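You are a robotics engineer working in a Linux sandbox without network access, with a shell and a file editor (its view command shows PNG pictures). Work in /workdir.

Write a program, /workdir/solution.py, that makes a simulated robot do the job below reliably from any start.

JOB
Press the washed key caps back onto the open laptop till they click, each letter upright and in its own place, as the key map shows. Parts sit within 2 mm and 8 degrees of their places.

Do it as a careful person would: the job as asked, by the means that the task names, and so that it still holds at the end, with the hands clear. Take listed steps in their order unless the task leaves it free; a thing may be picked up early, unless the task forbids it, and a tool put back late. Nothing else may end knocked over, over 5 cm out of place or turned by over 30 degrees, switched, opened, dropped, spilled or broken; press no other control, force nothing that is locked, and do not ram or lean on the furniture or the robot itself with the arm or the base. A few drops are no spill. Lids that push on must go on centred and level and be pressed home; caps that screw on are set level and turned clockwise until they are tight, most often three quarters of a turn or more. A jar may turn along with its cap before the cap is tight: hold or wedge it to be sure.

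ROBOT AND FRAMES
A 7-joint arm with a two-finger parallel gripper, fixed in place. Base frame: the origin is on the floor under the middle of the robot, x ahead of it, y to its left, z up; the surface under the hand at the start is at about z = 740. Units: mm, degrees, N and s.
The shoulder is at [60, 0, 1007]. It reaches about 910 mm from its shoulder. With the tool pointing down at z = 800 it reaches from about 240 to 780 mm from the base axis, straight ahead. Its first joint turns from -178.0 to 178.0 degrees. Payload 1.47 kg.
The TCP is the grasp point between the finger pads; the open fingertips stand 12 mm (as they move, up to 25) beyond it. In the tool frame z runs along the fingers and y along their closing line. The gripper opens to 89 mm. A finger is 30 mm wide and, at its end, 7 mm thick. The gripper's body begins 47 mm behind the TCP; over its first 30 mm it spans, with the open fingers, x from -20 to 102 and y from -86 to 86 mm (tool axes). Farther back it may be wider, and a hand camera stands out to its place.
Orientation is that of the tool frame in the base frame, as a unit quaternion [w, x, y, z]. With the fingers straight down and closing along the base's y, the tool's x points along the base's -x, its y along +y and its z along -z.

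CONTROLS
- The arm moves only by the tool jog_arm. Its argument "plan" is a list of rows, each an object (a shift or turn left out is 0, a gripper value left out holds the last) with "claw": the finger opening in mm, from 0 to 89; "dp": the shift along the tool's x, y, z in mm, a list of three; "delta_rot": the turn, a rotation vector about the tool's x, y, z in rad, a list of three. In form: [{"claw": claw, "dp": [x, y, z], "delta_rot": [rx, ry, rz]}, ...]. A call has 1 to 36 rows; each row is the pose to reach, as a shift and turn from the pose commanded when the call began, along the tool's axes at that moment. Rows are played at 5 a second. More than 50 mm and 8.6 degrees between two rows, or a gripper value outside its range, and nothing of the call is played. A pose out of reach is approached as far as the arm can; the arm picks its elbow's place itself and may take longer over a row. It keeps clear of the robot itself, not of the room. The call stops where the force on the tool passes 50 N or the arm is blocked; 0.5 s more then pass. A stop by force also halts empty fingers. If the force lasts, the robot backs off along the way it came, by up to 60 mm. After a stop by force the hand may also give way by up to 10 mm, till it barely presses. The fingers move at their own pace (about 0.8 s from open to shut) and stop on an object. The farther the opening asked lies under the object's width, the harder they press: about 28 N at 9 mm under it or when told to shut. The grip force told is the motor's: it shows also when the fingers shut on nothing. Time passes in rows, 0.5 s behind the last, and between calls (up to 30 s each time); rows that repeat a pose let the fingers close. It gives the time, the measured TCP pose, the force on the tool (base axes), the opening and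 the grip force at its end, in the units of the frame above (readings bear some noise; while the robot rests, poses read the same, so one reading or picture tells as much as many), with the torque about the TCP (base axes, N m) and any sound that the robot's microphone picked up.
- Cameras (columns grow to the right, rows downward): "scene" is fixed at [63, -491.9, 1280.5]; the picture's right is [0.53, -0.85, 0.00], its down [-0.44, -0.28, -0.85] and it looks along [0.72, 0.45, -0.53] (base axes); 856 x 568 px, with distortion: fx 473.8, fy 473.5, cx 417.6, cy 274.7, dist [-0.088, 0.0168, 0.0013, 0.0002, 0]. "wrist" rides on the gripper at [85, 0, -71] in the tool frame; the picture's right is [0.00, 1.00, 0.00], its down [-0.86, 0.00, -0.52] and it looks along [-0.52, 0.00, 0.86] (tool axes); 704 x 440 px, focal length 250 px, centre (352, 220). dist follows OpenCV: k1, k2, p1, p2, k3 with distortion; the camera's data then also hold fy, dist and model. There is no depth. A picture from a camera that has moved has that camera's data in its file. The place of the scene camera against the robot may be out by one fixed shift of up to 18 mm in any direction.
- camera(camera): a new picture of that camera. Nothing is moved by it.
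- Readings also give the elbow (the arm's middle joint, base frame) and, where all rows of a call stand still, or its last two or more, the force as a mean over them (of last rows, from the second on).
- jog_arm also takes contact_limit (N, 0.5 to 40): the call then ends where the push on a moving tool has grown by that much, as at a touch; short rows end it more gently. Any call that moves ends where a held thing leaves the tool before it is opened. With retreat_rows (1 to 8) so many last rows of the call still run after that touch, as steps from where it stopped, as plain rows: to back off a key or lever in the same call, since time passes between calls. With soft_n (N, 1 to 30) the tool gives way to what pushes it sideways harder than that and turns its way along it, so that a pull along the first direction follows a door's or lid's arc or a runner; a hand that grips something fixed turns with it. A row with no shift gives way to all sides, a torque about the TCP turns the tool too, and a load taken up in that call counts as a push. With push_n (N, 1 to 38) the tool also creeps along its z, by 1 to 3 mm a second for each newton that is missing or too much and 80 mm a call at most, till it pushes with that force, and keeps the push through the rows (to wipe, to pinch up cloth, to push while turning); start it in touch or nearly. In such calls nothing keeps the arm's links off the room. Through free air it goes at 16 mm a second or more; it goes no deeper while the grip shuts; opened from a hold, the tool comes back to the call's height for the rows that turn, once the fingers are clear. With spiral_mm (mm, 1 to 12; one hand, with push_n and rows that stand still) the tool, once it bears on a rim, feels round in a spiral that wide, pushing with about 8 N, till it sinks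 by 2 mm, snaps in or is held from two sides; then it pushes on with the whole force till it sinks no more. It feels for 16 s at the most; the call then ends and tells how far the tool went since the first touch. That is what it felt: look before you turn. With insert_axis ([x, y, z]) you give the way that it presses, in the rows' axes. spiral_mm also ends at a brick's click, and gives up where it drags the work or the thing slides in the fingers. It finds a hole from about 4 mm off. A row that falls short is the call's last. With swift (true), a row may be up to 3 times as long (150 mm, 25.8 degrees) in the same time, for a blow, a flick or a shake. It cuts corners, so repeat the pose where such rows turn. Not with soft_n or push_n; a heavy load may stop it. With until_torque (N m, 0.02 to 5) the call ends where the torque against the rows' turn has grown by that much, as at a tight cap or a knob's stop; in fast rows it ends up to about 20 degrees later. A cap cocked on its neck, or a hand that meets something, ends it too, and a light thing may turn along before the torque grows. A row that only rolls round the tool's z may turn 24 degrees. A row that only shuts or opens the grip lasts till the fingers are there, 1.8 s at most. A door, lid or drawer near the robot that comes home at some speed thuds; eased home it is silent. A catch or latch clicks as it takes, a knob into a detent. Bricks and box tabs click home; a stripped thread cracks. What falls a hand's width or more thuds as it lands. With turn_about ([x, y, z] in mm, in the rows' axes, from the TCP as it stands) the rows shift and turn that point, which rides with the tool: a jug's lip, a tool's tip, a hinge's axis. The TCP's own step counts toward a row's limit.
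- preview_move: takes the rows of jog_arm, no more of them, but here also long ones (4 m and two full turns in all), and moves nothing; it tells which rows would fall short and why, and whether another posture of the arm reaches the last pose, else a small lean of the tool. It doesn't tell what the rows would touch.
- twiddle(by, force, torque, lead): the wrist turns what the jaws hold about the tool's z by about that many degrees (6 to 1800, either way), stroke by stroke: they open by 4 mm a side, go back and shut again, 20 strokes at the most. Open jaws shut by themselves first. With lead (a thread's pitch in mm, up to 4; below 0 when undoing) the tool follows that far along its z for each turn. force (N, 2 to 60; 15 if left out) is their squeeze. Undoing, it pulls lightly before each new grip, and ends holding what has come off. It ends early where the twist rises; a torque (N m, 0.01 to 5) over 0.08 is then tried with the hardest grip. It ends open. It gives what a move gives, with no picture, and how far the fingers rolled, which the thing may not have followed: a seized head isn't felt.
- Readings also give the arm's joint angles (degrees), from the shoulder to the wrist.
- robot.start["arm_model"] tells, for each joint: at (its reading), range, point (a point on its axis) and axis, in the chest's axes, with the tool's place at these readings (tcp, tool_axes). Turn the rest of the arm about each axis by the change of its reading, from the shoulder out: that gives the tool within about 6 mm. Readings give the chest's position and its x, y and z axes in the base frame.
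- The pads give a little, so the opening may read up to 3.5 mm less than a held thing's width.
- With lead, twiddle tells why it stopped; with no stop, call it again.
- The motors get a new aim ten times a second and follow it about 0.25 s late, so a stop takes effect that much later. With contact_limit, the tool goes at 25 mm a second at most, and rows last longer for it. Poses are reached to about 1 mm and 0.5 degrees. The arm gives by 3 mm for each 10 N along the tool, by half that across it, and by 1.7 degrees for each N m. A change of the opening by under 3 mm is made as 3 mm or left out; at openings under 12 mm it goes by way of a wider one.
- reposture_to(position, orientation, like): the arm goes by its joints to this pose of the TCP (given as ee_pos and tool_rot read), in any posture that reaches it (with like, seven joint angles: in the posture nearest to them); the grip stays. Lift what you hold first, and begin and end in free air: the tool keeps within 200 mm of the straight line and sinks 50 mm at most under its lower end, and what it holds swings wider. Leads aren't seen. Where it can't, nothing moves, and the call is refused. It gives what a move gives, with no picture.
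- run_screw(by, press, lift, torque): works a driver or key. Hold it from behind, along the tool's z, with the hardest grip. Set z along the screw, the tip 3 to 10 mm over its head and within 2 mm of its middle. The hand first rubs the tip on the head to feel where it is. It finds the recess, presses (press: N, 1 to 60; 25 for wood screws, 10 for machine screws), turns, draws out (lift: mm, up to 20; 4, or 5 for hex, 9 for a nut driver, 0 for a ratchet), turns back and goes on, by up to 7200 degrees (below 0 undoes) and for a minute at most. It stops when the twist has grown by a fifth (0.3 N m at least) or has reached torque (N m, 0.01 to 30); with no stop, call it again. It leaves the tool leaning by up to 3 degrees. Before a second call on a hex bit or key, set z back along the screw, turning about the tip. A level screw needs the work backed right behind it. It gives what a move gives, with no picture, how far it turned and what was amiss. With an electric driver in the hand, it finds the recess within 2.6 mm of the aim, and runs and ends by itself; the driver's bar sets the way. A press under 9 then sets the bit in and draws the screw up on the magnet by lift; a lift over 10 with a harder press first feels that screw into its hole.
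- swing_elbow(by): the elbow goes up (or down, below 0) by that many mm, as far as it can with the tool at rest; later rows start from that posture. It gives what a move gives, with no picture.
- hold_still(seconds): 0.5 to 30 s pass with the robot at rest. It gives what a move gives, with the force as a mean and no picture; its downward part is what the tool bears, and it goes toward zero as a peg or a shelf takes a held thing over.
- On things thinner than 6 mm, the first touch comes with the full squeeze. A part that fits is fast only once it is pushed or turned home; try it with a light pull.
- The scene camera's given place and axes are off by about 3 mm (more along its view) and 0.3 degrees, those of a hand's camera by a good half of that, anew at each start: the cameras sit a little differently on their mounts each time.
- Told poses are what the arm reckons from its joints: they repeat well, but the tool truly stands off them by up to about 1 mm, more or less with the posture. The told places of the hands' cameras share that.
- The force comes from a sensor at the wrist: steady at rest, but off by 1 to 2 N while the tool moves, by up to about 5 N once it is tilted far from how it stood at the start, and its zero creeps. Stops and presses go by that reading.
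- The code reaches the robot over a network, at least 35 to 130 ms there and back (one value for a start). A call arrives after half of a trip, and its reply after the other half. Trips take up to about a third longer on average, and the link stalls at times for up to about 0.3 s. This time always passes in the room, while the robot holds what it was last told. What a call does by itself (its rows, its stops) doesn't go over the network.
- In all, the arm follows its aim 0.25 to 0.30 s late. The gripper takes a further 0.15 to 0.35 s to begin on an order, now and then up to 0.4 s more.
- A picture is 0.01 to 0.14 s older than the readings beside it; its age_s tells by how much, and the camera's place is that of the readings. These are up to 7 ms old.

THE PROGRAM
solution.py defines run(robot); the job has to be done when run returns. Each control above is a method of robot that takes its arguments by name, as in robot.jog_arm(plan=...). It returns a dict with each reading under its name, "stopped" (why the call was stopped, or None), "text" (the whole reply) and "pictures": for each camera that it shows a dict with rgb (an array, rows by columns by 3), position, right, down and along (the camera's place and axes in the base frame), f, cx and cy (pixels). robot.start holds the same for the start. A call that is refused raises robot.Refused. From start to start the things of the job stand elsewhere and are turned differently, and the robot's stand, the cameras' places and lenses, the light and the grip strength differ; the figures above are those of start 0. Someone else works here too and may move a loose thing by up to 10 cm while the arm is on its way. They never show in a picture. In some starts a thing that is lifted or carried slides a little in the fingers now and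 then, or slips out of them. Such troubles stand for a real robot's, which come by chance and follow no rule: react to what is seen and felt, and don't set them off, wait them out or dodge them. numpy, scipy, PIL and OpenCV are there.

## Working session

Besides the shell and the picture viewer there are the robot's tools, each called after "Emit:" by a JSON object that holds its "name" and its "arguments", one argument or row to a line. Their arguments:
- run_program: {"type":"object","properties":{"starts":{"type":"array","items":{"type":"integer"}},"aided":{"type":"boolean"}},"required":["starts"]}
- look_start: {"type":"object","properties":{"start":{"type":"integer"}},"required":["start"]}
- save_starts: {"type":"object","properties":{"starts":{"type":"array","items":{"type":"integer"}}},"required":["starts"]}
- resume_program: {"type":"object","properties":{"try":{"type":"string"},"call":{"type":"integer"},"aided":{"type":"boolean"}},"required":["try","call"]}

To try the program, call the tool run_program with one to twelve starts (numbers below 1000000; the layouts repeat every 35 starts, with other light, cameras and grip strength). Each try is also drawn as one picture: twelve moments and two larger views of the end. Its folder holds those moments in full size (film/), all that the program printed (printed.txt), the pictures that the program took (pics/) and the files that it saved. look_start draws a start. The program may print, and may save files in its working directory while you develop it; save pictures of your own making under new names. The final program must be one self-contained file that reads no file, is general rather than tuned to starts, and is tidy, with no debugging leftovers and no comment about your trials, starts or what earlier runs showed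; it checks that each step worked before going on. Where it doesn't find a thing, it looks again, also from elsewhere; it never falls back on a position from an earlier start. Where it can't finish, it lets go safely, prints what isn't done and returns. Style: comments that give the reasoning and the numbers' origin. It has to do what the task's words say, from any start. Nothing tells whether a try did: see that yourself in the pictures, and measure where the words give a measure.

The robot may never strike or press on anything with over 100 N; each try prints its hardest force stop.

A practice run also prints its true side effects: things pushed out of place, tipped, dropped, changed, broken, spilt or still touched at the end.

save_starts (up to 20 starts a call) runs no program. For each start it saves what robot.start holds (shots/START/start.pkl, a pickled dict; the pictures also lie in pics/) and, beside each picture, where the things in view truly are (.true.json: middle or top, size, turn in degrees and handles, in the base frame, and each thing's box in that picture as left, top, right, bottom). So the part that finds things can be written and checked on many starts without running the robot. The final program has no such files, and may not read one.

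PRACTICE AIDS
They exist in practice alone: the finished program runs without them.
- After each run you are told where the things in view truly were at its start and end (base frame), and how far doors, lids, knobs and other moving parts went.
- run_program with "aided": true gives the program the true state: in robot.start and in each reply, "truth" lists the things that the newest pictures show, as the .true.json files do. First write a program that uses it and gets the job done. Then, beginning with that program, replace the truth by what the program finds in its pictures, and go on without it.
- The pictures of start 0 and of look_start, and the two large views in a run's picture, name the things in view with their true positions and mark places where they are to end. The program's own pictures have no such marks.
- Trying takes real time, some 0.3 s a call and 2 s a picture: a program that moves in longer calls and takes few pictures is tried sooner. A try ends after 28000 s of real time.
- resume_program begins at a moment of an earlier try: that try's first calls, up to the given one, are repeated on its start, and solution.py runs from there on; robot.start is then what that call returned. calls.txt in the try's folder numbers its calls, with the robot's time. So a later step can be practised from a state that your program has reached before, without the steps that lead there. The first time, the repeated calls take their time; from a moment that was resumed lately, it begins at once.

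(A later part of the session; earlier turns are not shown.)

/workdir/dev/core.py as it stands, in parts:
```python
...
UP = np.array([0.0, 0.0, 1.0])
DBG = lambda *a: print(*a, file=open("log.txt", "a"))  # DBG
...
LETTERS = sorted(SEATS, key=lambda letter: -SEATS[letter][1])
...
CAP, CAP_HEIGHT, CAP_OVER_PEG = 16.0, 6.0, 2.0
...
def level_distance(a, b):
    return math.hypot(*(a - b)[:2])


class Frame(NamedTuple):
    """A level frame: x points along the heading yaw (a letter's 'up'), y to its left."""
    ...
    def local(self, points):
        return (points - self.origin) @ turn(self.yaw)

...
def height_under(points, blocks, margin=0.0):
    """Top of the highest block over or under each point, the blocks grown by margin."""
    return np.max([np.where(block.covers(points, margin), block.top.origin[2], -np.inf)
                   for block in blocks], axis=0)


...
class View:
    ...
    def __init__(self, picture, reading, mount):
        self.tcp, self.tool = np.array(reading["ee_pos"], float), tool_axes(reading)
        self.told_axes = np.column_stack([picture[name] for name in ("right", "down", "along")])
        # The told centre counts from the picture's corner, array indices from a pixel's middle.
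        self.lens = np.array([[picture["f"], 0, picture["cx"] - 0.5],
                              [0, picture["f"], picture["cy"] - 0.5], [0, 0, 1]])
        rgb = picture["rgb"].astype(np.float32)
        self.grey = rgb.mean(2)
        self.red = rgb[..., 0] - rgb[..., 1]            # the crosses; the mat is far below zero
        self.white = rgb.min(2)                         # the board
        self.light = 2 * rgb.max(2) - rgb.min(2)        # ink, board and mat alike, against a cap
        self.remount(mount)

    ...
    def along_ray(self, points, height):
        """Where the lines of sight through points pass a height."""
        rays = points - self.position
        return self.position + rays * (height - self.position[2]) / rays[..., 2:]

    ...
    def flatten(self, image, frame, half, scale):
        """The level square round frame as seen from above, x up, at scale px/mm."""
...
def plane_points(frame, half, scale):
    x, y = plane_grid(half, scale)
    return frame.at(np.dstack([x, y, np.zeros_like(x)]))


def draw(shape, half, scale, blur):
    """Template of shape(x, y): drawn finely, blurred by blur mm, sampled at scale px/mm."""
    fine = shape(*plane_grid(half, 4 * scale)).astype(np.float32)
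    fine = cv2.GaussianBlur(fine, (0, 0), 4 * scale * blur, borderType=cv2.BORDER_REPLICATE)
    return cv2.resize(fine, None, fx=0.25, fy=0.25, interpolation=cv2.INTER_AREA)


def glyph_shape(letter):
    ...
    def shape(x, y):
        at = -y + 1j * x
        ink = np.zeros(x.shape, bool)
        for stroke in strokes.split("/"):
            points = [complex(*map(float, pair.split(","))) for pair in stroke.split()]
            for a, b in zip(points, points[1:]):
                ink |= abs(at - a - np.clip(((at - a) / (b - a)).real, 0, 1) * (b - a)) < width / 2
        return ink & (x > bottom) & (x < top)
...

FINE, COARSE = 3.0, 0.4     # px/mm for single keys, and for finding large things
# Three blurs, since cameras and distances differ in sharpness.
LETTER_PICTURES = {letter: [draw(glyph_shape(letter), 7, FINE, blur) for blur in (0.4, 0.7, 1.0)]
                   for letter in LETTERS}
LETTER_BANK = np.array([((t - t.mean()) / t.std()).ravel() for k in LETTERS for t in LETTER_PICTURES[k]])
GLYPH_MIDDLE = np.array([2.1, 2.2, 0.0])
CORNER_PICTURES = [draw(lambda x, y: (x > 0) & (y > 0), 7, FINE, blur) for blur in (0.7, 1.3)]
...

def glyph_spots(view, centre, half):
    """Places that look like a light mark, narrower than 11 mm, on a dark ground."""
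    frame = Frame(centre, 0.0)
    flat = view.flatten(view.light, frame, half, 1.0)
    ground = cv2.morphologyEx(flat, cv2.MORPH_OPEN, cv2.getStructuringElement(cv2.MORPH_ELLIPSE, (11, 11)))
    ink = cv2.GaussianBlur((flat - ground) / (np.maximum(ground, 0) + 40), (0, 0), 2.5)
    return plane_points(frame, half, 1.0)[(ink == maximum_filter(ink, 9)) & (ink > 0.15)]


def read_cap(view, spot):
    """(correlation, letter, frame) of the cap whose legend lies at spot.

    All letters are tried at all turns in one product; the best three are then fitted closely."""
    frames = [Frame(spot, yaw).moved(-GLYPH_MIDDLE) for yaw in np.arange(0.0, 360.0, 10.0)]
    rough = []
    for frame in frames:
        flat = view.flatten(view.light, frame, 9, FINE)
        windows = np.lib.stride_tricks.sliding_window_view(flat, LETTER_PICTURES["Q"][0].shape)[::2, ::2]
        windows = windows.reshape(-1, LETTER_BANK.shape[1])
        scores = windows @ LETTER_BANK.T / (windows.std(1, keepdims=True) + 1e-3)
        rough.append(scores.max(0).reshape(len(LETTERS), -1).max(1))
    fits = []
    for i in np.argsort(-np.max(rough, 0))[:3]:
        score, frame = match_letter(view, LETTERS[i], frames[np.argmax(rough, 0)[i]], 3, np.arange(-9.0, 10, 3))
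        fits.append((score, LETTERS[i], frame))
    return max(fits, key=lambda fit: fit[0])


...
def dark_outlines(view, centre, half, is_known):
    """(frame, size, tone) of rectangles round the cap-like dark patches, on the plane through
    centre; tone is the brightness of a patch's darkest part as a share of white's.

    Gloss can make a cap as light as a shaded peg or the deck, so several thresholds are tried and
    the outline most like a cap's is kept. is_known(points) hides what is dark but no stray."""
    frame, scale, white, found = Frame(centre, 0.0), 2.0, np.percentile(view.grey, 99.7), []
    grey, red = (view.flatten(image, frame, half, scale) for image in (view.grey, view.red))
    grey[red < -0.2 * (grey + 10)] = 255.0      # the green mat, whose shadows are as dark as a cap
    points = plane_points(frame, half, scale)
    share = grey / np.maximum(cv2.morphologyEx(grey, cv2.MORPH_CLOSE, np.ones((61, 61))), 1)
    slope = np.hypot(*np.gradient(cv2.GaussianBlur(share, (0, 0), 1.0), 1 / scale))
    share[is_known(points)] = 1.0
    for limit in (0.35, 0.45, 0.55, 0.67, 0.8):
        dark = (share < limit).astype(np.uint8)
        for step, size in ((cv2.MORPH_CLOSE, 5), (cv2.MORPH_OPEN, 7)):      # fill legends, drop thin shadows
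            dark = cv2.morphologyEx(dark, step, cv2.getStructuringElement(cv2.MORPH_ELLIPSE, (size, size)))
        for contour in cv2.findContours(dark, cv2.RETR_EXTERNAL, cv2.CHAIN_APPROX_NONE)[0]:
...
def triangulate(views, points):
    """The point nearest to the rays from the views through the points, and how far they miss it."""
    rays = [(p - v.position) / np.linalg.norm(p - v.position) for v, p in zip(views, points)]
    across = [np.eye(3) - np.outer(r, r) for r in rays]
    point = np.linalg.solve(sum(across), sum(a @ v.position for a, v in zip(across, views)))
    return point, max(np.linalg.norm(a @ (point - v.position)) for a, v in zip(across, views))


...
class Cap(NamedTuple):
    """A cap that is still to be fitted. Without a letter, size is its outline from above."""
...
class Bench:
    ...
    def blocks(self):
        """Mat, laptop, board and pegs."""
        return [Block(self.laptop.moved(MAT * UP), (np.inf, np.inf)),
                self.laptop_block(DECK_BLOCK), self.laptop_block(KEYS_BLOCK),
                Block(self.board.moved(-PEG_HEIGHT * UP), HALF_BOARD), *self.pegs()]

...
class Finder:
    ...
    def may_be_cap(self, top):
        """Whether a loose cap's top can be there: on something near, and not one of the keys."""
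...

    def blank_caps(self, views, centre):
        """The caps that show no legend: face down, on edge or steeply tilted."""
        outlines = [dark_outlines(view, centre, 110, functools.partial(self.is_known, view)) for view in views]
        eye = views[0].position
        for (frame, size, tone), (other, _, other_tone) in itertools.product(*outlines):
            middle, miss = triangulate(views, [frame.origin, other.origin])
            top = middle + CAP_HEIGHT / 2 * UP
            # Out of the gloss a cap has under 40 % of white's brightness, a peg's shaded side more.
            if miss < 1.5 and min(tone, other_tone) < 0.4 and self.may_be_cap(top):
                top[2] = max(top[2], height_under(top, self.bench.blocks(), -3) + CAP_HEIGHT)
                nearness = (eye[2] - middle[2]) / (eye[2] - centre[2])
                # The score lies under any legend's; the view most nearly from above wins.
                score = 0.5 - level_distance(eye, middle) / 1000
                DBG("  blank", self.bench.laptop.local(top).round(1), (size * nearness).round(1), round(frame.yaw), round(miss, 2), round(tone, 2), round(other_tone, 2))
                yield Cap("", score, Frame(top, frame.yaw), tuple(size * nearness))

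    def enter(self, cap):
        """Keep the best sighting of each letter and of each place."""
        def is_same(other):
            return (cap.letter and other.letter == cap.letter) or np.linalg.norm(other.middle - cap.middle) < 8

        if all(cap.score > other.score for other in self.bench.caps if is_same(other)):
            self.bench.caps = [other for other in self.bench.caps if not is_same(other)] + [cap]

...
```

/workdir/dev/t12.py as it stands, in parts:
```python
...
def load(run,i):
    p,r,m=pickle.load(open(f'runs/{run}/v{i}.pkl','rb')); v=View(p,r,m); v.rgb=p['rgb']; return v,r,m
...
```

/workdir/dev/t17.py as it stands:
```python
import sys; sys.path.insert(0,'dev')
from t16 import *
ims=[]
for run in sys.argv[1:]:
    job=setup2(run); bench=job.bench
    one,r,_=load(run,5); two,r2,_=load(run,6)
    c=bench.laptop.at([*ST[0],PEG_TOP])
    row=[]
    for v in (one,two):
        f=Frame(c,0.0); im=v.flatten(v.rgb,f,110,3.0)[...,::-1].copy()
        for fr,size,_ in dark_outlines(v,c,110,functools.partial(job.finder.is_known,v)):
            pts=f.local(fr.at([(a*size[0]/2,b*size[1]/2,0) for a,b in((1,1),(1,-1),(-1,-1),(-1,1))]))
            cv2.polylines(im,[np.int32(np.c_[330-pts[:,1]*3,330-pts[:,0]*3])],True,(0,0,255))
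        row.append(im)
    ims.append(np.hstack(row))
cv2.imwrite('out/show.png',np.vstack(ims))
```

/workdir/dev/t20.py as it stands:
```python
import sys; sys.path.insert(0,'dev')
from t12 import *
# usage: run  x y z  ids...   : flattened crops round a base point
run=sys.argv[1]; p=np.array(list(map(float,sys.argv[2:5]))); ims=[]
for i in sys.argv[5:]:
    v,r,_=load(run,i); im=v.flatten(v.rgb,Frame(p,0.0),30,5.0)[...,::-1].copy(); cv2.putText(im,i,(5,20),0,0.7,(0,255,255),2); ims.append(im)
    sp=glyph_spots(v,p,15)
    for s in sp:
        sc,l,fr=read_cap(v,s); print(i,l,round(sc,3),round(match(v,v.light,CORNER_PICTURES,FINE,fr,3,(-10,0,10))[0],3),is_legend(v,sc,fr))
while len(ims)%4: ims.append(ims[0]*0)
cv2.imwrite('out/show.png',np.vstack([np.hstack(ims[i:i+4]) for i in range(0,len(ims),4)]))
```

```bash
cd /workdir; python3 - <<'E'
s=open('dev/core.py').read()
a=s.index('def glyph_spots('); b=s.index('def read_cap(')
s=s[:a]+'''def glyph_spots(view, centre, half):
    """Places that look like a light mark on a dark ground, too small to hold a 13 mm line."""
    frame = Frame(centre, 0.0)
    flat = view.flatten(view.light, frame, half, 1.0)
    diagonal = np.eye(11, dtype=np.uint8)
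    lines = np.ones((1, 13), np.uint8), np.ones((13, 1), np.uint8), diagonal, np.fliplr(diagonal).copy()
    ground = np.max([cv2.morphologyEx(flat, cv2.MORPH_OPEN, line) for line in lines], axis=0)
    ink = cv2.GaussianBlur((flat - ground) / (np.maximum(ground, 0) + 40), (0, 0), 2.5)
    return plane_points(frame, half, 1.0)[(ink == maximum_filter(ink, 9)) & (ink > 0.06)]


'''+s[b:]
s=s.replace("flat = view.flatten(view.light, frame, 9, FINE)\n","flat = view.flatten(view.light, frame, 10, FINE)\n")
s=s.replace("frames[np.argmax(rough, 0)[i]], 3, np.arange(-9.0, 10, 3))","frames[np.argmax(rough, 0)[i]], 4, np.arange(-9.0, 10, 3))")
open('dev/core.py','w').write(s)
E
python3 dev/t12.py 19 11 | grep -e FALSE -e == -e "''" & python3 dev/t12.py 13 9 | grep -e FALSE -e == -e "''"; wait; python3 dev/t16.py | cut -c1-150; python3 dev/t20.py 018_start1 601 -92 747 20 21 22 23 >/dev/null; grep -n -E "^look|blank" runs/018_start1/log.txt | head -40 | cut -c1-50 | tr '\n' ';'
```

```text
== 13 69.33884072303772 board Frame(origin=array([506.        , -63.        , 758.29424362]), yaw=9.0)
true [-92. 115. -12.] tilt 180 yaw  -89.0  -> '' 0.44 err [-0.2 -5.8  0.3] yaw 13 size [18.3  8. ]
true [-131.  110.  -12.] tilt 180 yaw -100.0  -> '' 0.41 err [ 1.  -0.8  0.3] yaw 79 size [18.1 18. ]
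true [  3. 190. -12.] tilt 180 yaw  101.0  -> '' 0.43 err [-0.5 -0.5  1.2] yaw 11 size [17.7 17.1]
true [-69.  90. -15.] tilt 154 yaw   67.0  -> '' 0.46 err [-2.6  1.7  3. ] yaw 67 size [22.7 16.2]
FALSE  0.42 [-129.4  112.3    2.7] [17.7 22.1]
== 9 54.08791708946228 board Frame(origin=array([615.        , 107.        , 758.29109336]), yaw=-6.0)
true [ -1. 170.  -8.] tilt 149 yaw   84.0  -> '' 0.44 err [0.8 0.2 0.5] yaw 79 size [16.8 17.6]
true [-44.  77. -18.] tilt 180 yaw -170.0  -> '' 0.47 err [0.1 0.3 3.2] yaw 8 size [18.3 17.8]
true [ 91. 169. -12.] tilt 180 yaw   19.0  -> '' 0.48 err [-0.2 -0.1  1.8] yaw 18 size [16.5 16.4]
true [ 52. 141. -12.] tilt 180 yaw   -7.0  -> '' 0.44 err [0.6 0.6 3.4] yaw 84 size [16.3 17.7]
== 19 80.81795120239258 board Frame(origin=array([657.        ,  69.        , 758.30347723]), yaw=4.0)
true [ 24.  78. -14.] tilt  27 yaw  -81.0  -> '' 0.40 err [0.1 1.4 0.8] yaw 14 size [20.5 15.8]
== 11 52.615253925323486 board Frame(origin=array([675.        ,  49.        , 758.49318989]), yaw=-20.0)
true [  9. 111. -19.] tilt   0 yaw -103.0  -> '' 0.38 err [ 5.1 -0.5  2.1] yaw 67 size [20.1  9.2]
true [-27. 144. -13.] tilt 180 yaw  158.0  -> '' 0.46 err [0.4 0.1 0.5] yaw 68 size [18.  17.1]
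true [-38.  98. -19.] tilt 180 yaw  156.0  -> '' 0.46 err [ 0.2 -0.2  1.4] yaw 66 size [18.  17.7]
true [-39. 120. -14.] tilt  90 yaw  120.0  -> '' 0.48 err [ 0.9 -0.5  0.9] yaw 27 size [ 8.3 17.8]
true [ 96. 169.  -8.] tilt  90 yaw  161.0  -> '' 0.48 err [-0.5  0.2  2.8] yaw 72 size [ 7.6 16.5]
true [ 95. 138. -13.] tilt 180 yaw  -65.0  -> '' 0.45 err [-0.4 -0.1  0.8] yaw 27 size [17.2 17.4]
true [ -2. 223. -13.] tilt 180 yaw  -43.0  -> '' 0.44 err [-1.9 -0.5  6.6] yaw 45 size [16.2 15.8]
012_start21 2 [1.1 0.4] false [] size [17.  18.4]
012_start6 12 [0.9 0.2 0.5 0.5 0.9 0.5 0.2 1.4 0.4 0.3 1.2 0.5] false [] size [16.7 18.2]
012_start7 2 [0.6 0.5] false [] size [16.4 17.4]
012_start8 4 [0.6 1.7 0.3 1.7] false [] size [17.  19.1]
013_start10 3 [ 1.2  0.8 38.9] false [] size [17.  17.5]
013_start11 5 [ 0.9  0.5  0.7  1.5 40. ] false [] size [16.9 19.4]
013_start12 13 [ 1.3  0.8  1.   1.4  0.9  0.8 38.4  0.9  1.3  0.4  1.7 38.2 37.9] false [] size [17. 19.]
013_start13 11 [ 0.1  0.5  0.3  0.8  0.9 37.7 37.7 38.4 38.2  0.8  0.8] false [] size [16.8 18.6]
013_start14 6 [ 0.5  1.   0.7 37.9  1.3  0.9] false [] size [16.9 18.1]
013_start15 9 [0.3 1.1 0.9 0.9 1.9 0.9 0.2 0.9 0.5] false [] size [16.8 17.8]
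013_start16 10 [37.9  0.6  1.  37.9  0.6 37.9  0.4  1.5  0.9  0.8] false [] size [16.7 18.9]
013_start17 9 [0.  1.  0.9 0.5 0.5 0.1 0.2 0.9 1.1] false [] size [16.8 19.1]
013_start18 7 [ 0.3  0.7 37.   2.6  0.6  0.8  3.3] false [] size [17.1 19. ]
013_start19 9 [39.4  0.4 40.4 39.7 38.5  0.5  0.6  0.8 76.5] false [] size [17.1 18.9]
013_start20 7 [ 0.1  0.3  0.6  1.2  0.7  0.3 38.8] false [] size [16.8 18.3]
013_start9 6 [0.5 0.5 0.8 0.7 0.1 0.3] false [] size [16.9 18.3]
2:look 1 6;8:look 2 18;9:look 3 22;10:look 4 28;14:look 5 32;16:look 6 35;17:look 7 38;42:  blank [-76.9 220.4 -13. ] [11.2 19.6] 84 1.34;43:look 8 45;44:look 9 47;68:look 10 54;69:look 11 56;83:look 12 66;85:look 13 69;87:look 14 75;93:look 15 79;95:look 16 82;96:look 17 85;99:look 18 92;100:look 19 94;123:  blank [-79.8  94.4  -5.7] [ 5.7 16.1] 82 0.0;124:look 20 103;125:look 21 105;150:look 22 114;151:look 23 116;174:look 24 126;180:look 25 130;182:look 26 134;183:look 27 136;186:look 28 144;187:look 29 146;210:  blank [-31.4  83.5 -14.6] [ 9.2 30.7] 84 1.1;211:look 30 154;212:look 31 157;236:  blank [ 68.1  73.9 -14.6] [ 8.  22.7] 84 0.2;238:look 32 167;239:look 33 169;267:  blank [ 68.2  75.6 -14.6] [ 5.6 20.7] 85 0.4;269:look 34 180;275:look 35 183;
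```

```bash
cd /workdir; python3 - <<'E'
s=open('dev/core.py').read()
s=s.replace('''FINE, COARSE = 3.0, 0.4     # px/mm for single keys, and for finding large things''','''FINE, ROUGH, COARSE = 3.0, 1.5, 0.4     # px/mm to fit a key, to guess its letter, to find large things''')
s=s.replace('''LETTER_BANK = np.array([((t - t.mean()) / t.std()).ravel() for k in LETTERS for t in LETTER_PICTURES[k]])''','''LETTER_BANK = np.array([((t - t.mean()) / t.std()).ravel()
                        for t in (draw(glyph_shape(letter), 7, ROUGH, 0.6) for letter in LETTERS)])''')
s=s.replace('''        flat = view.flatten(view.light, frame, 10, FINE)
        windows = np.lib.stride_tricks.sliding_window_view(flat, LETTER_PICTURES["Q"][0].shape)[::2, ::2]
        windows = windows.reshape(-1, LETTER_BANK.shape[1])
        scores = windows @ LETTER_BANK.T / (windows.std(1, keepdims=True) + 1e-3)
        rough.append(scores.max(0).reshape(len(LETTERS), -1).max(1))''','''        flat = view.flatten(view.light, frame, 10, ROUGH)
        windows = np.lib.stride_tricks.sliding_window_view(flat, (21, 21)).reshape(-1, LETTER_BANK.shape[1])
        rough.append((windows @ LETTER_BANK.T / (windows.std(1, keepdims=True) + 1e-3)).max(0))''')
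open('dev/core.py','w').write(s)
E
python3 dev/t12.py 13 9 | grep -v "''"; python3 dev/t17.py 013_start19; cp out/show.png out/a.png; python3 dev/t20.py 018_start1 601 -92 747 28 29 >/dev/null; cp out/show.png out/b.png;  python3 dev/t20.py 018_start1 556 45 748 6 7 >/dev/null; python3 -c "
import cv2,numpy as np
a=cv2.imread('out/a.png'); b=np.hstack([cv2.imread('out/b.png')[:,:600],cv2.imread('out/show.png')[:,:720]])
cv2.imwrite('out/show.png',np.vstack([a,b]))"
```

```text
== 13 24.059163093566895 board Frame(origin=array([506.        , -63.        , 758.29424362]), yaw=9.0)
true [-95. 120.  -2.] tilt  32 yaw  -81.0  -> 'E' 0.98 err [ 1.8  0.6 -1.3] yaw 13 size [16. 16.]
true [-17.  50.  -4.] tilt   0 yaw  -34.0  -> 'R' 0.97 err [-0.6  0.3  0.8] yaw 57 size [16. 16.]
true [-31. 149. -12.] tilt   0 yaw  -90.0  -> 'T' 0.99 err [0.1 0.1 0.9] yaw -0 size [16. 16.]
true [-41. 205.  -4.] tilt   0 yaw  -82.0  -> 'S' 0.99 err [-0.2 -0.2  0.3] yaw 9 size [16. 16.]
true [-110.  117.   -4.] tilt   0 yaw  -81.0  -> 'D' 0.99 err [0.6 0.6 0.3] yaw 7 size [16. 16.]
true [-57.  83. -18.] tilt   0 yaw  -23.0  -> 'F' 0.97 err [0.6 0.1 1.9] yaw 67 size [16. 16.]
true [-105.   61.  -18.] tilt   0 yaw  -88.0  -> 'Z' 0.98 err [-0.5 -0.2  1.4] yaw 4 size [16. 16.]
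true [ -1. 153. -12.] tilt   0 yaw -168.0  -> 'X' 0.98 err [-0.2  0.4  1.4] yaw -77 size [16. 16.]
true [-150.  165.  -12.] tilt   0 yaw    2.0  -> 'C' 0.98 err [ 0.5 -0.4  1.8] yaw 91 size [16. 16.]
true [-69. 125.  -4.] tilt   0 yaw -172.0  -> 'V' 0.99 err [-0.6 -0.2  0.3] yaw -83 size [16. 16.]
true [-12.  38.   4.] tilt  17 yaw  -91.0  -> 'B' 0.97 err [-0.1  0.8 -0.1] yaw 2 size [16. 16.]
FALSE  0.42 [-129.4  112.3    2.7] [17.7 22.1]
== 9 20.845966577529907 board Frame(origin=array([615.        , 107.        , 758.29109336]), yaw=-6.0)
true [-36. 147. -12.] tilt   0 yaw  -94.0  -> 'W' 0.97 err [0.4 0.4 0.5] yaw -6 size [16. 16.]
true [ -7. 188.  -4.] tilt   0 yaw  -96.0  -> 'E' 0.97 err [0.1 0.1 0.3] yaw -5 size [16. 16.]
true [ 56. 178. -12.] tilt   0 yaw  -94.0  -> 'T' 0.97 err [-0.1 -0.   0.8] yaw -4 size [16. 16.]
true [116. 211.  -4.] tilt   0 yaw  -99.0  -> 'A' 0.98 err [0.1 0.  0.3] yaw -10 size [16. 16.]
true [ 76. 215.  -4.] tilt   0 yaw  -94.0  -> 'S' 0.97 err [0.3 0.2 0.3] yaw -3 size [16. 16.]
true [-20.  89. -18.] tilt   0 yaw -108.0  -> 'B' 0.97 err [0.2 1.5 7. ] yaw -2 size [16. 16.]
true [ 14.  92. -18.] tilt   0 yaw  -34.0  -> 'F' 0.96 err [ 0.3 -0.2  0.6] yaw 56 size [16. 16.]
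true [ 25. 110. -18.] tilt   0 yaw -158.0  -> 'G' 0.94 err [-1.2 -0.1  1.7] yaw -68 size [16. 16.]
true [-47.  96. -18.] tilt   0 yaw  -92.0  -> 'Z' 0.96 err [ 0.1 -0.  -0. ] yaw 0 size [16. 16.]
true [-30. 216. -12.] tilt   0 yaw   55.0  -> 'C' 0.96 err [-0.2  0.5  0.8] yaw 145 size [16. 16.]
true [-19.  90. -12.] tilt   0 yaw  -92.0  -> 'B' 0.97 err [-0.8  0.5  1. ] yaw -2 size [16. 16.]
```

View /workdir/out/show.png

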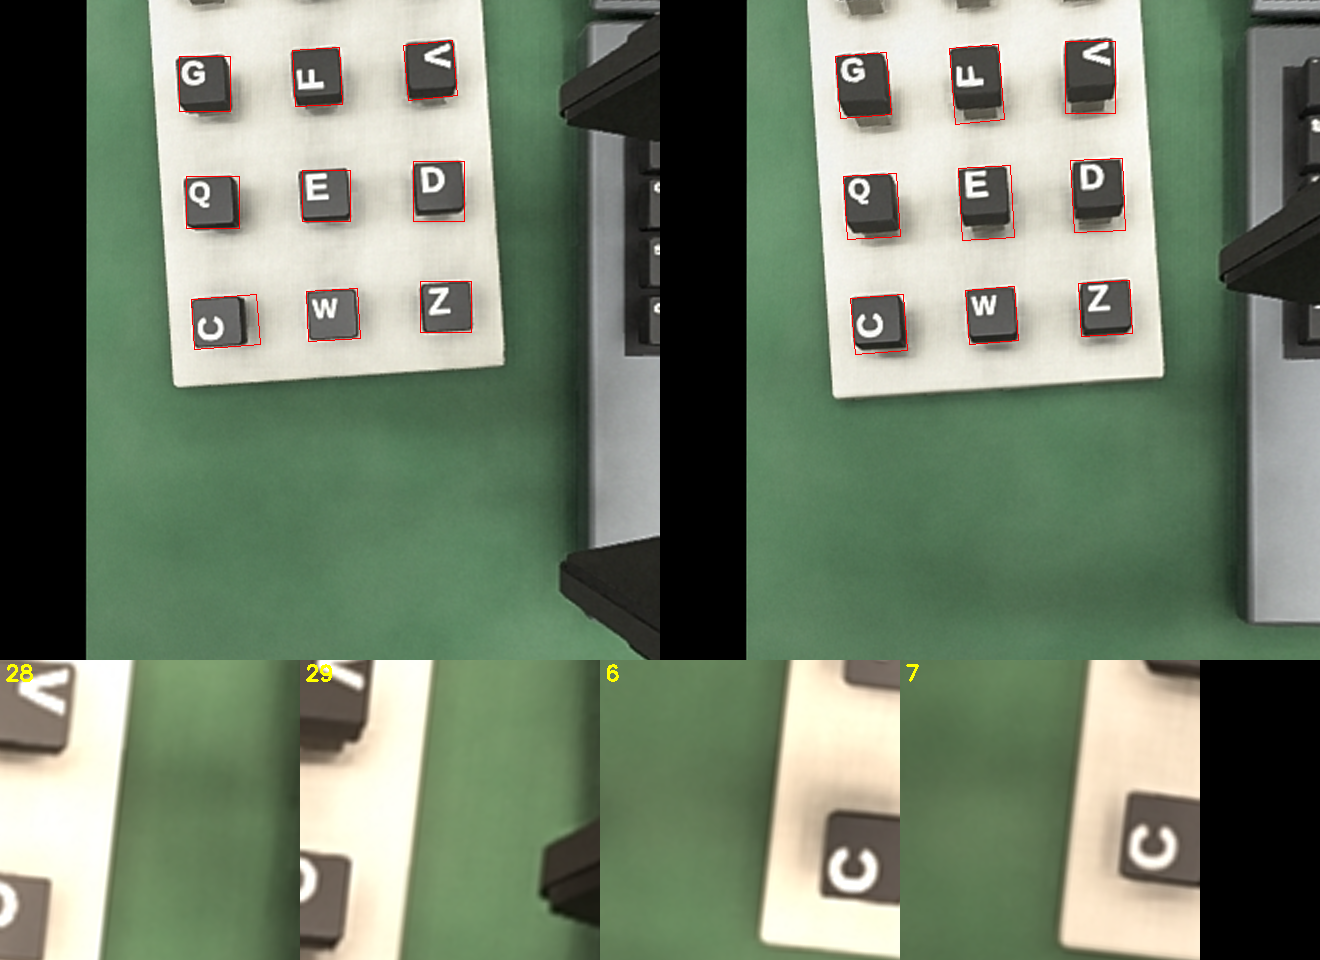

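```bash
cd /workdir; cat > dev/t22.py <<'E'
import sys; sys.path.insert(0,'dev')
from t12 import *
import glob
for n in range(35):
    s=pickle.load(open(f'shots/{n}/start.pkl','rb')); rgb=cv2.GaussianBlur(s['pictures']['wrist']['rgb'].astype(np.float32),(0,0),0.7)
    grey=rgb.mean(2); g=(rgb[...,1]-(rgb[...,0]+rgb[...,2])/2)/(grey+10); r=(rgb[...,1]-rgb[...,0])/(grey+10)
    mat=cv2.erode((g>0.15).astype(np.uint8),np.ones((7,7)))>0
    dark=cv2.erode(((grey<70)&(g<0.15)).astype(np.uint8),np.ones((5,5)))>0
    print(n,'mat',np.percentile(g[mat],[1,50]).round(2),np.percentile(r[mat],[1,50]).round(2),'dark',np.percentile(g[dark],[50,99]).round(2),end=' | ' if n%2==0 else '\n')
E
python3 dev/t22.py
```

```text
0 mat [0.18 0.28] [0.24 0.28] dark [0.02 0.08] | 1 mat [0.25 0.29] [-0.07  0.24] dark [0.03 0.07]
2 mat [0.25 0.28] [0.26 0.3 ] dark [0.03 0.08] | 3 mat [0.26 0.3 ] [0.25 0.3 ] dark [0.03 0.11]
4 mat [0.18 0.27] [0.23 0.27] dark [0.04 0.08] | 5 mat [0.16 0.28] [0.27 0.31] dark [0.04 0.09]
6 mat [0.26 0.29] [0.29 0.33] dark [0.06 0.11] | 7 mat [0.28 0.32] [0.27 0.32] dark [0.07 0.12]
8 mat [0.26 0.29] [0.23 0.29] dark [0.03 0.1 ] | 9 mat [0.17 0.28] [0.24 0.29] dark [0.04 0.1 ]
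10 mat [0.26 0.3 ] [0.26 0.3 ] dark [0.04 0.12] | 11 mat [0.28 0.32] [0.27 0.32] dark [0.06 0.1 ]
12 mat [0.24 0.28] [0.26 0.3 ] dark [0.03 0.1 ] | 13 mat [0.24 0.29] [0.23 0.27] dark [0.03 0.08]
14 mat [0.25 0.29] [0.27 0.31] dark [0.03 0.1 ] | 15 mat [0.19 0.29] [0.3  0.36] dark [0.08 0.14]
16 mat [0.19 0.31] [0.26 0.32] dark [0.08 0.14] | 17 mat [0.27 0.31] [0.26 0.3 ] dark [0.06 0.13]
18 mat [0.25 0.28] [0.25 0.29] dark [0.01 0.11] | 19 mat [0.27 0.3 ] [-0.13  0.32] dark [0.03 0.1 ]
20 mat [0.26 0.29] [0.25 0.28] dark [0.03 0.07] | 21 mat [0.24 0.27] [0.27 0.31] dark [0.02 0.05]
22 mat [0.25 0.28] [0.25 0.29] dark [0.03 0.11] | 23 mat [0.26 0.29] [0.27 0.31] dark [0.06 0.12]
24 mat [0.25 0.29] [0.25 0.29] dark [0.03 0.1 ] | 25 mat [0.25 0.28] [0.26 0.3 ] dark [0.03 0.07]
26 mat [0.17 0.28] [0.06 0.27] dark [0.05 0.14] | 27 mat [0.25 0.28] [0.31 0.36] dark [0.04 0.11]
28 mat [0.25 0.28] [0.26 0.3 ] dark [0.03 0.09] | 29 mat [0.25 0.28] [0.29 0.33] dark [0.02 0.1 ]
30 mat [0.18 0.28] [0.21 0.26] dark [0.04 0.1 ] | 31 mat [0.24 0.31] [0.31 0.35] dark [0.07 0.11]
32 mat [0.18 0.29] [0.27 0.32] dark [0.07 0.13] | 33 mat [0.29 0.32] [0.08 0.39] dark [0.07 0.12]
34 mat [0.25 0.29] [0.28 0.33] dark [0.05 0.09] | 
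```

```bash
cd /workdir; python3 - <<'E'
s=open('dev/core.py').read()
s=s.replace('''        self.red = rgb[..., 0] - rgb[..., 1]            # the crosses; the mat is far below zero
''','''        self.red = rgb[..., 0] - rgb[..., 1]            # the crosses
        self.green = 1.5 * (rgb[..., 1] - self.grey) / (self.grey + 10)     # mat 0.3, caps under 0.14
''')
s=s.replace('''    grey, red = (view.flatten(image, frame, half, scale) for image in (view.grey, view.red))
    grey[red < -0.2 * (grey + 10)] = 255.0      # the green mat, whose shadows are as dark as a cap
''','''    grey, green = (view.flatten(image, frame, half, scale) for image in (view.grey, view.green))
    grey[green > 0.19] = 255.0      # shadows on the mat are as dark as a cap
''')
a=s.index('    def blank_caps('); b=s.index('    def enter(')
s=s[:a]+'''    def blank_caps(self, views, centre):
        """The caps that show no legend: face down, on edge or steeply tilted.

        Outlines give only a rough height, so each is taken to lie flat on what is under it."""
        outlines = [dark_outlines(view, centre, 110, functools.partial(self.is_known, view)) for view in views]
        for pair in itertools.product(*outlines):
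            middle, miss = triangulate(views, [frame.origin for frame, _, _ in pair])
            ground = height_under(middle, self.bench.blocks(), -1)
            # Out of the gloss a cap has under 40 % of white's brightness, a peg's shaded side more.
            if miss > 1.5 or not -8 < middle[2] - ground < CAP or min(tone for _, _, tone in pair) > 0.4:
                continue
            for view, (frame, size, _) in zip(views, pair):
                top = view.along_ray(frame.origin, ground + CAP_HEIGHT / 2) + CAP_HEIGHT / 2 * UP
                nearness = (view.position[2] - ground - CAP_HEIGHT) / (view.position[2] - centre[2])
                # The score lies under any legend's; the view most nearly from above wins.
                score = 0.5 - level_distance(view.position, top) / 1000
                DBG("  blank", self.bench.laptop.local(top).round(1), (size * nearness).round(1), round(frame.yaw), round(miss, 2), round(middle[2] - ground, 1), round(_, 2), round(score, 2))
                if self.may_be_cap(top):
                    yield Cap("", score, Frame(top, frame.yaw), tuple(size * nearness))

'''+s[b:]
s=s.replace("np.linalg.norm(other.middle - cap.middle) < 8","level_distance(other.middle, cap.middle) < 8")
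open('dev/core.py','w').write(s)
E
python3 dev/t12.py 19 11 | grep -e FALSE -e == -e "''" & python3 dev/t12.py 13 9 | grep -e FALSE -e == -e "''"; wait; python3 dev/t16.py | cut -c1-150
```

```text
== 13 65.9167230129242 board Frame(origin=array([506.        , -63.        , 758.29424362]), yaw=9.0)
true [-92. 115. -12.] tilt 180 yaw  -89.0  -> '' 0.44 err [-0.3 -5.8  0.3] yaw 11 size [17.6  6.9]
true [-131.  110.  -12.] tilt 180 yaw -100.0  -> '' 0.45 err [ 0.2 -0.2  0.3] yaw 79 size [16.5 15.2]
true [  3. 190. -12.] tilt 180 yaw  101.0  -> '' 0.43 err [-0.2 -0.2  0.3] yaw 11 size [17.5 16.9]
true [-69.  90. -15.] tilt 154 yaw   67.0  -> '' 0.46 err [-2.2  2.7 -2.2] yaw 67 size [20.7 14.6]
== 9 55.14002847671509 board Frame(origin=array([615.        , 107.        , 758.29109336]), yaw=-6.0)
true [ -1. 170.  -8.] tilt 149 yaw   84.0  -> '' 0.44 err [ 2.3  0.4 -3.7] yaw 79 size [16.9 17.7]
true [-44.  77. -18.] tilt 180 yaw -170.0  -> '' 0.47 err [0.3 0.6 0.8] yaw 8 size [17.6 17.6]
true [ 91. 169. -12.] tilt 180 yaw   19.0  -> '' 0.48 err [-0.4  0.   0.3] yaw 18 size [16.4 16.2]
true [ 52. 141. -12.] tilt 180 yaw   -7.0  -> '' 0.49 err [0.5 0.5 0.3] yaw 83 size [17.  17.1]
== 19 75.70901989936829 board Frame(origin=array([657.        ,  69.        , 758.30347723]), yaw=4.0)
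true [ 24.  78. -14.] tilt  27 yaw  -81.0  -> '' 0.40 err [ 1.9  0.2 -3.2] yaw 11 size [20.7 15.8]
== 11 55.20531702041626 board Frame(origin=array([675.        ,  49.        , 758.49318989]), yaw=-20.0)
true [  9. 111. -19.] tilt   0 yaw -103.0  -> '' 0.42 err [ 4.7 -0.7  1. ] yaw 68 size [19.3  6.8]
true [-27. 144. -13.] tilt 180 yaw  158.0  -> '' 0.46 err [0.2 0.1 0.5] yaw 68 size [17.4 16.7]
true [-38.  98. -19.] tilt 180 yaw  156.0  -> '' 0.46 err [ 0.3 -0.4  1. ] yaw 66 size [17.4 17.2]
true [-39. 120. -14.] tilt  90 yaw  120.0  -> '' 0.48 err [ 1.5 -0.7 -4. ] yaw 27 size [ 7.7 17.2]
true [ 96. 169.  -8.] tilt  90 yaw  161.0  -> '' 0.48 err [-1.2 -0.3 -4.5] yaw 72 size [ 7.8 16.9]
true [ 33.  79. -19.] tilt 180 yaw  132.0  -> '' 0.39 err [-1.9 -1.7  1. ] yaw 45 size [20.4 18.2]
true [ 95. 138. -13.] tilt 180 yaw  -65.0  -> '' 0.45 err [-0.4 -0.1  0.5] yaw 27 size [16.9 17.2]
true [ -2. 223. -13.] tilt 180 yaw  -43.0  -> '' 0.44 err [0.2 0.5 0.5] yaw 45 size [16.5 16.1]
true [-12.  99. -15.] tilt 158 yaw   51.0  -> '' 0.44 err [ 2.7  0.8 -3. ] yaw 58 size [15.8 17.8]
012_start21 2 [2.6 1.4] false [] size [16.3 18.7]
012_start6 12 [1.8 1.5 0.5 0.3 1.6 1.8 1.1 0.5 1.7 1.5 1.2 1.5] false [] size [15.7 17.1]
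012_start7 2 [2.3 1.7] false [] size [15.4 17.5]
012_start8 4 [2.8 3.1 1.4 2.2] false [] size [16.7 18.5]
013_start10 3 [0.3 0.5 1.5] false [] size [16.1 18.2]
013_start11 5 [2.9 2.6 1.3 2.5 2.9] false [] size [16.7 18.7]
013_start12 13 [2.2 1.2 1.7 0.2 0.7 1.7 0.7 0.7 1.4 1.1 2.6 0.8 2.2] false [] size [16.3 18.4]
013_start13 11 [1.1 0.9 0.4 2.  0.7 1.  0.8 1.5 2.5 1.9 2.3] false [] size [16.2 17.7]
013_start14 6 [0.5 1.4 1.5 2.7 1.4 2.8] false [] size [15.7 17.6]
013_start15 9 [0.7 1.8 0.5 1.  2.5 0.6 1.4 0.6 1.9] false [] size [16.  17.3]
013_start16 10 [1.1 0.3 0.6 1.7 1.6 1.3 0.1 2.  3.1 1.7] false [] size [16.4 18.6]
013_start17 9 [1.1 1.5 1.8 2.1 0.7 1.  0.5 1.7 3. ] false [] size [16. 18.]
013_start18 7 [1.  2.4 2.5 3.4 0.5 2.  3.9] false [] size [16.3 19.1]
013_start19 9 [2.  0.6 1.5 2.  2.8 2.3 1.1 3.3 2.6] false [] size [16.2 19.4]
013_start20 7 [0.8 1.3 2.6 2.3 1.8 1.  1.3] false [] size [15.8 17.6]
013_start9 6 [0.8 1.6 1.9 2.3 0.2 2.1] false [] size [16.  18.1]
```

```bash
cd /workdir; cp dev/core.py solution.py
```

```text
(no output)
```

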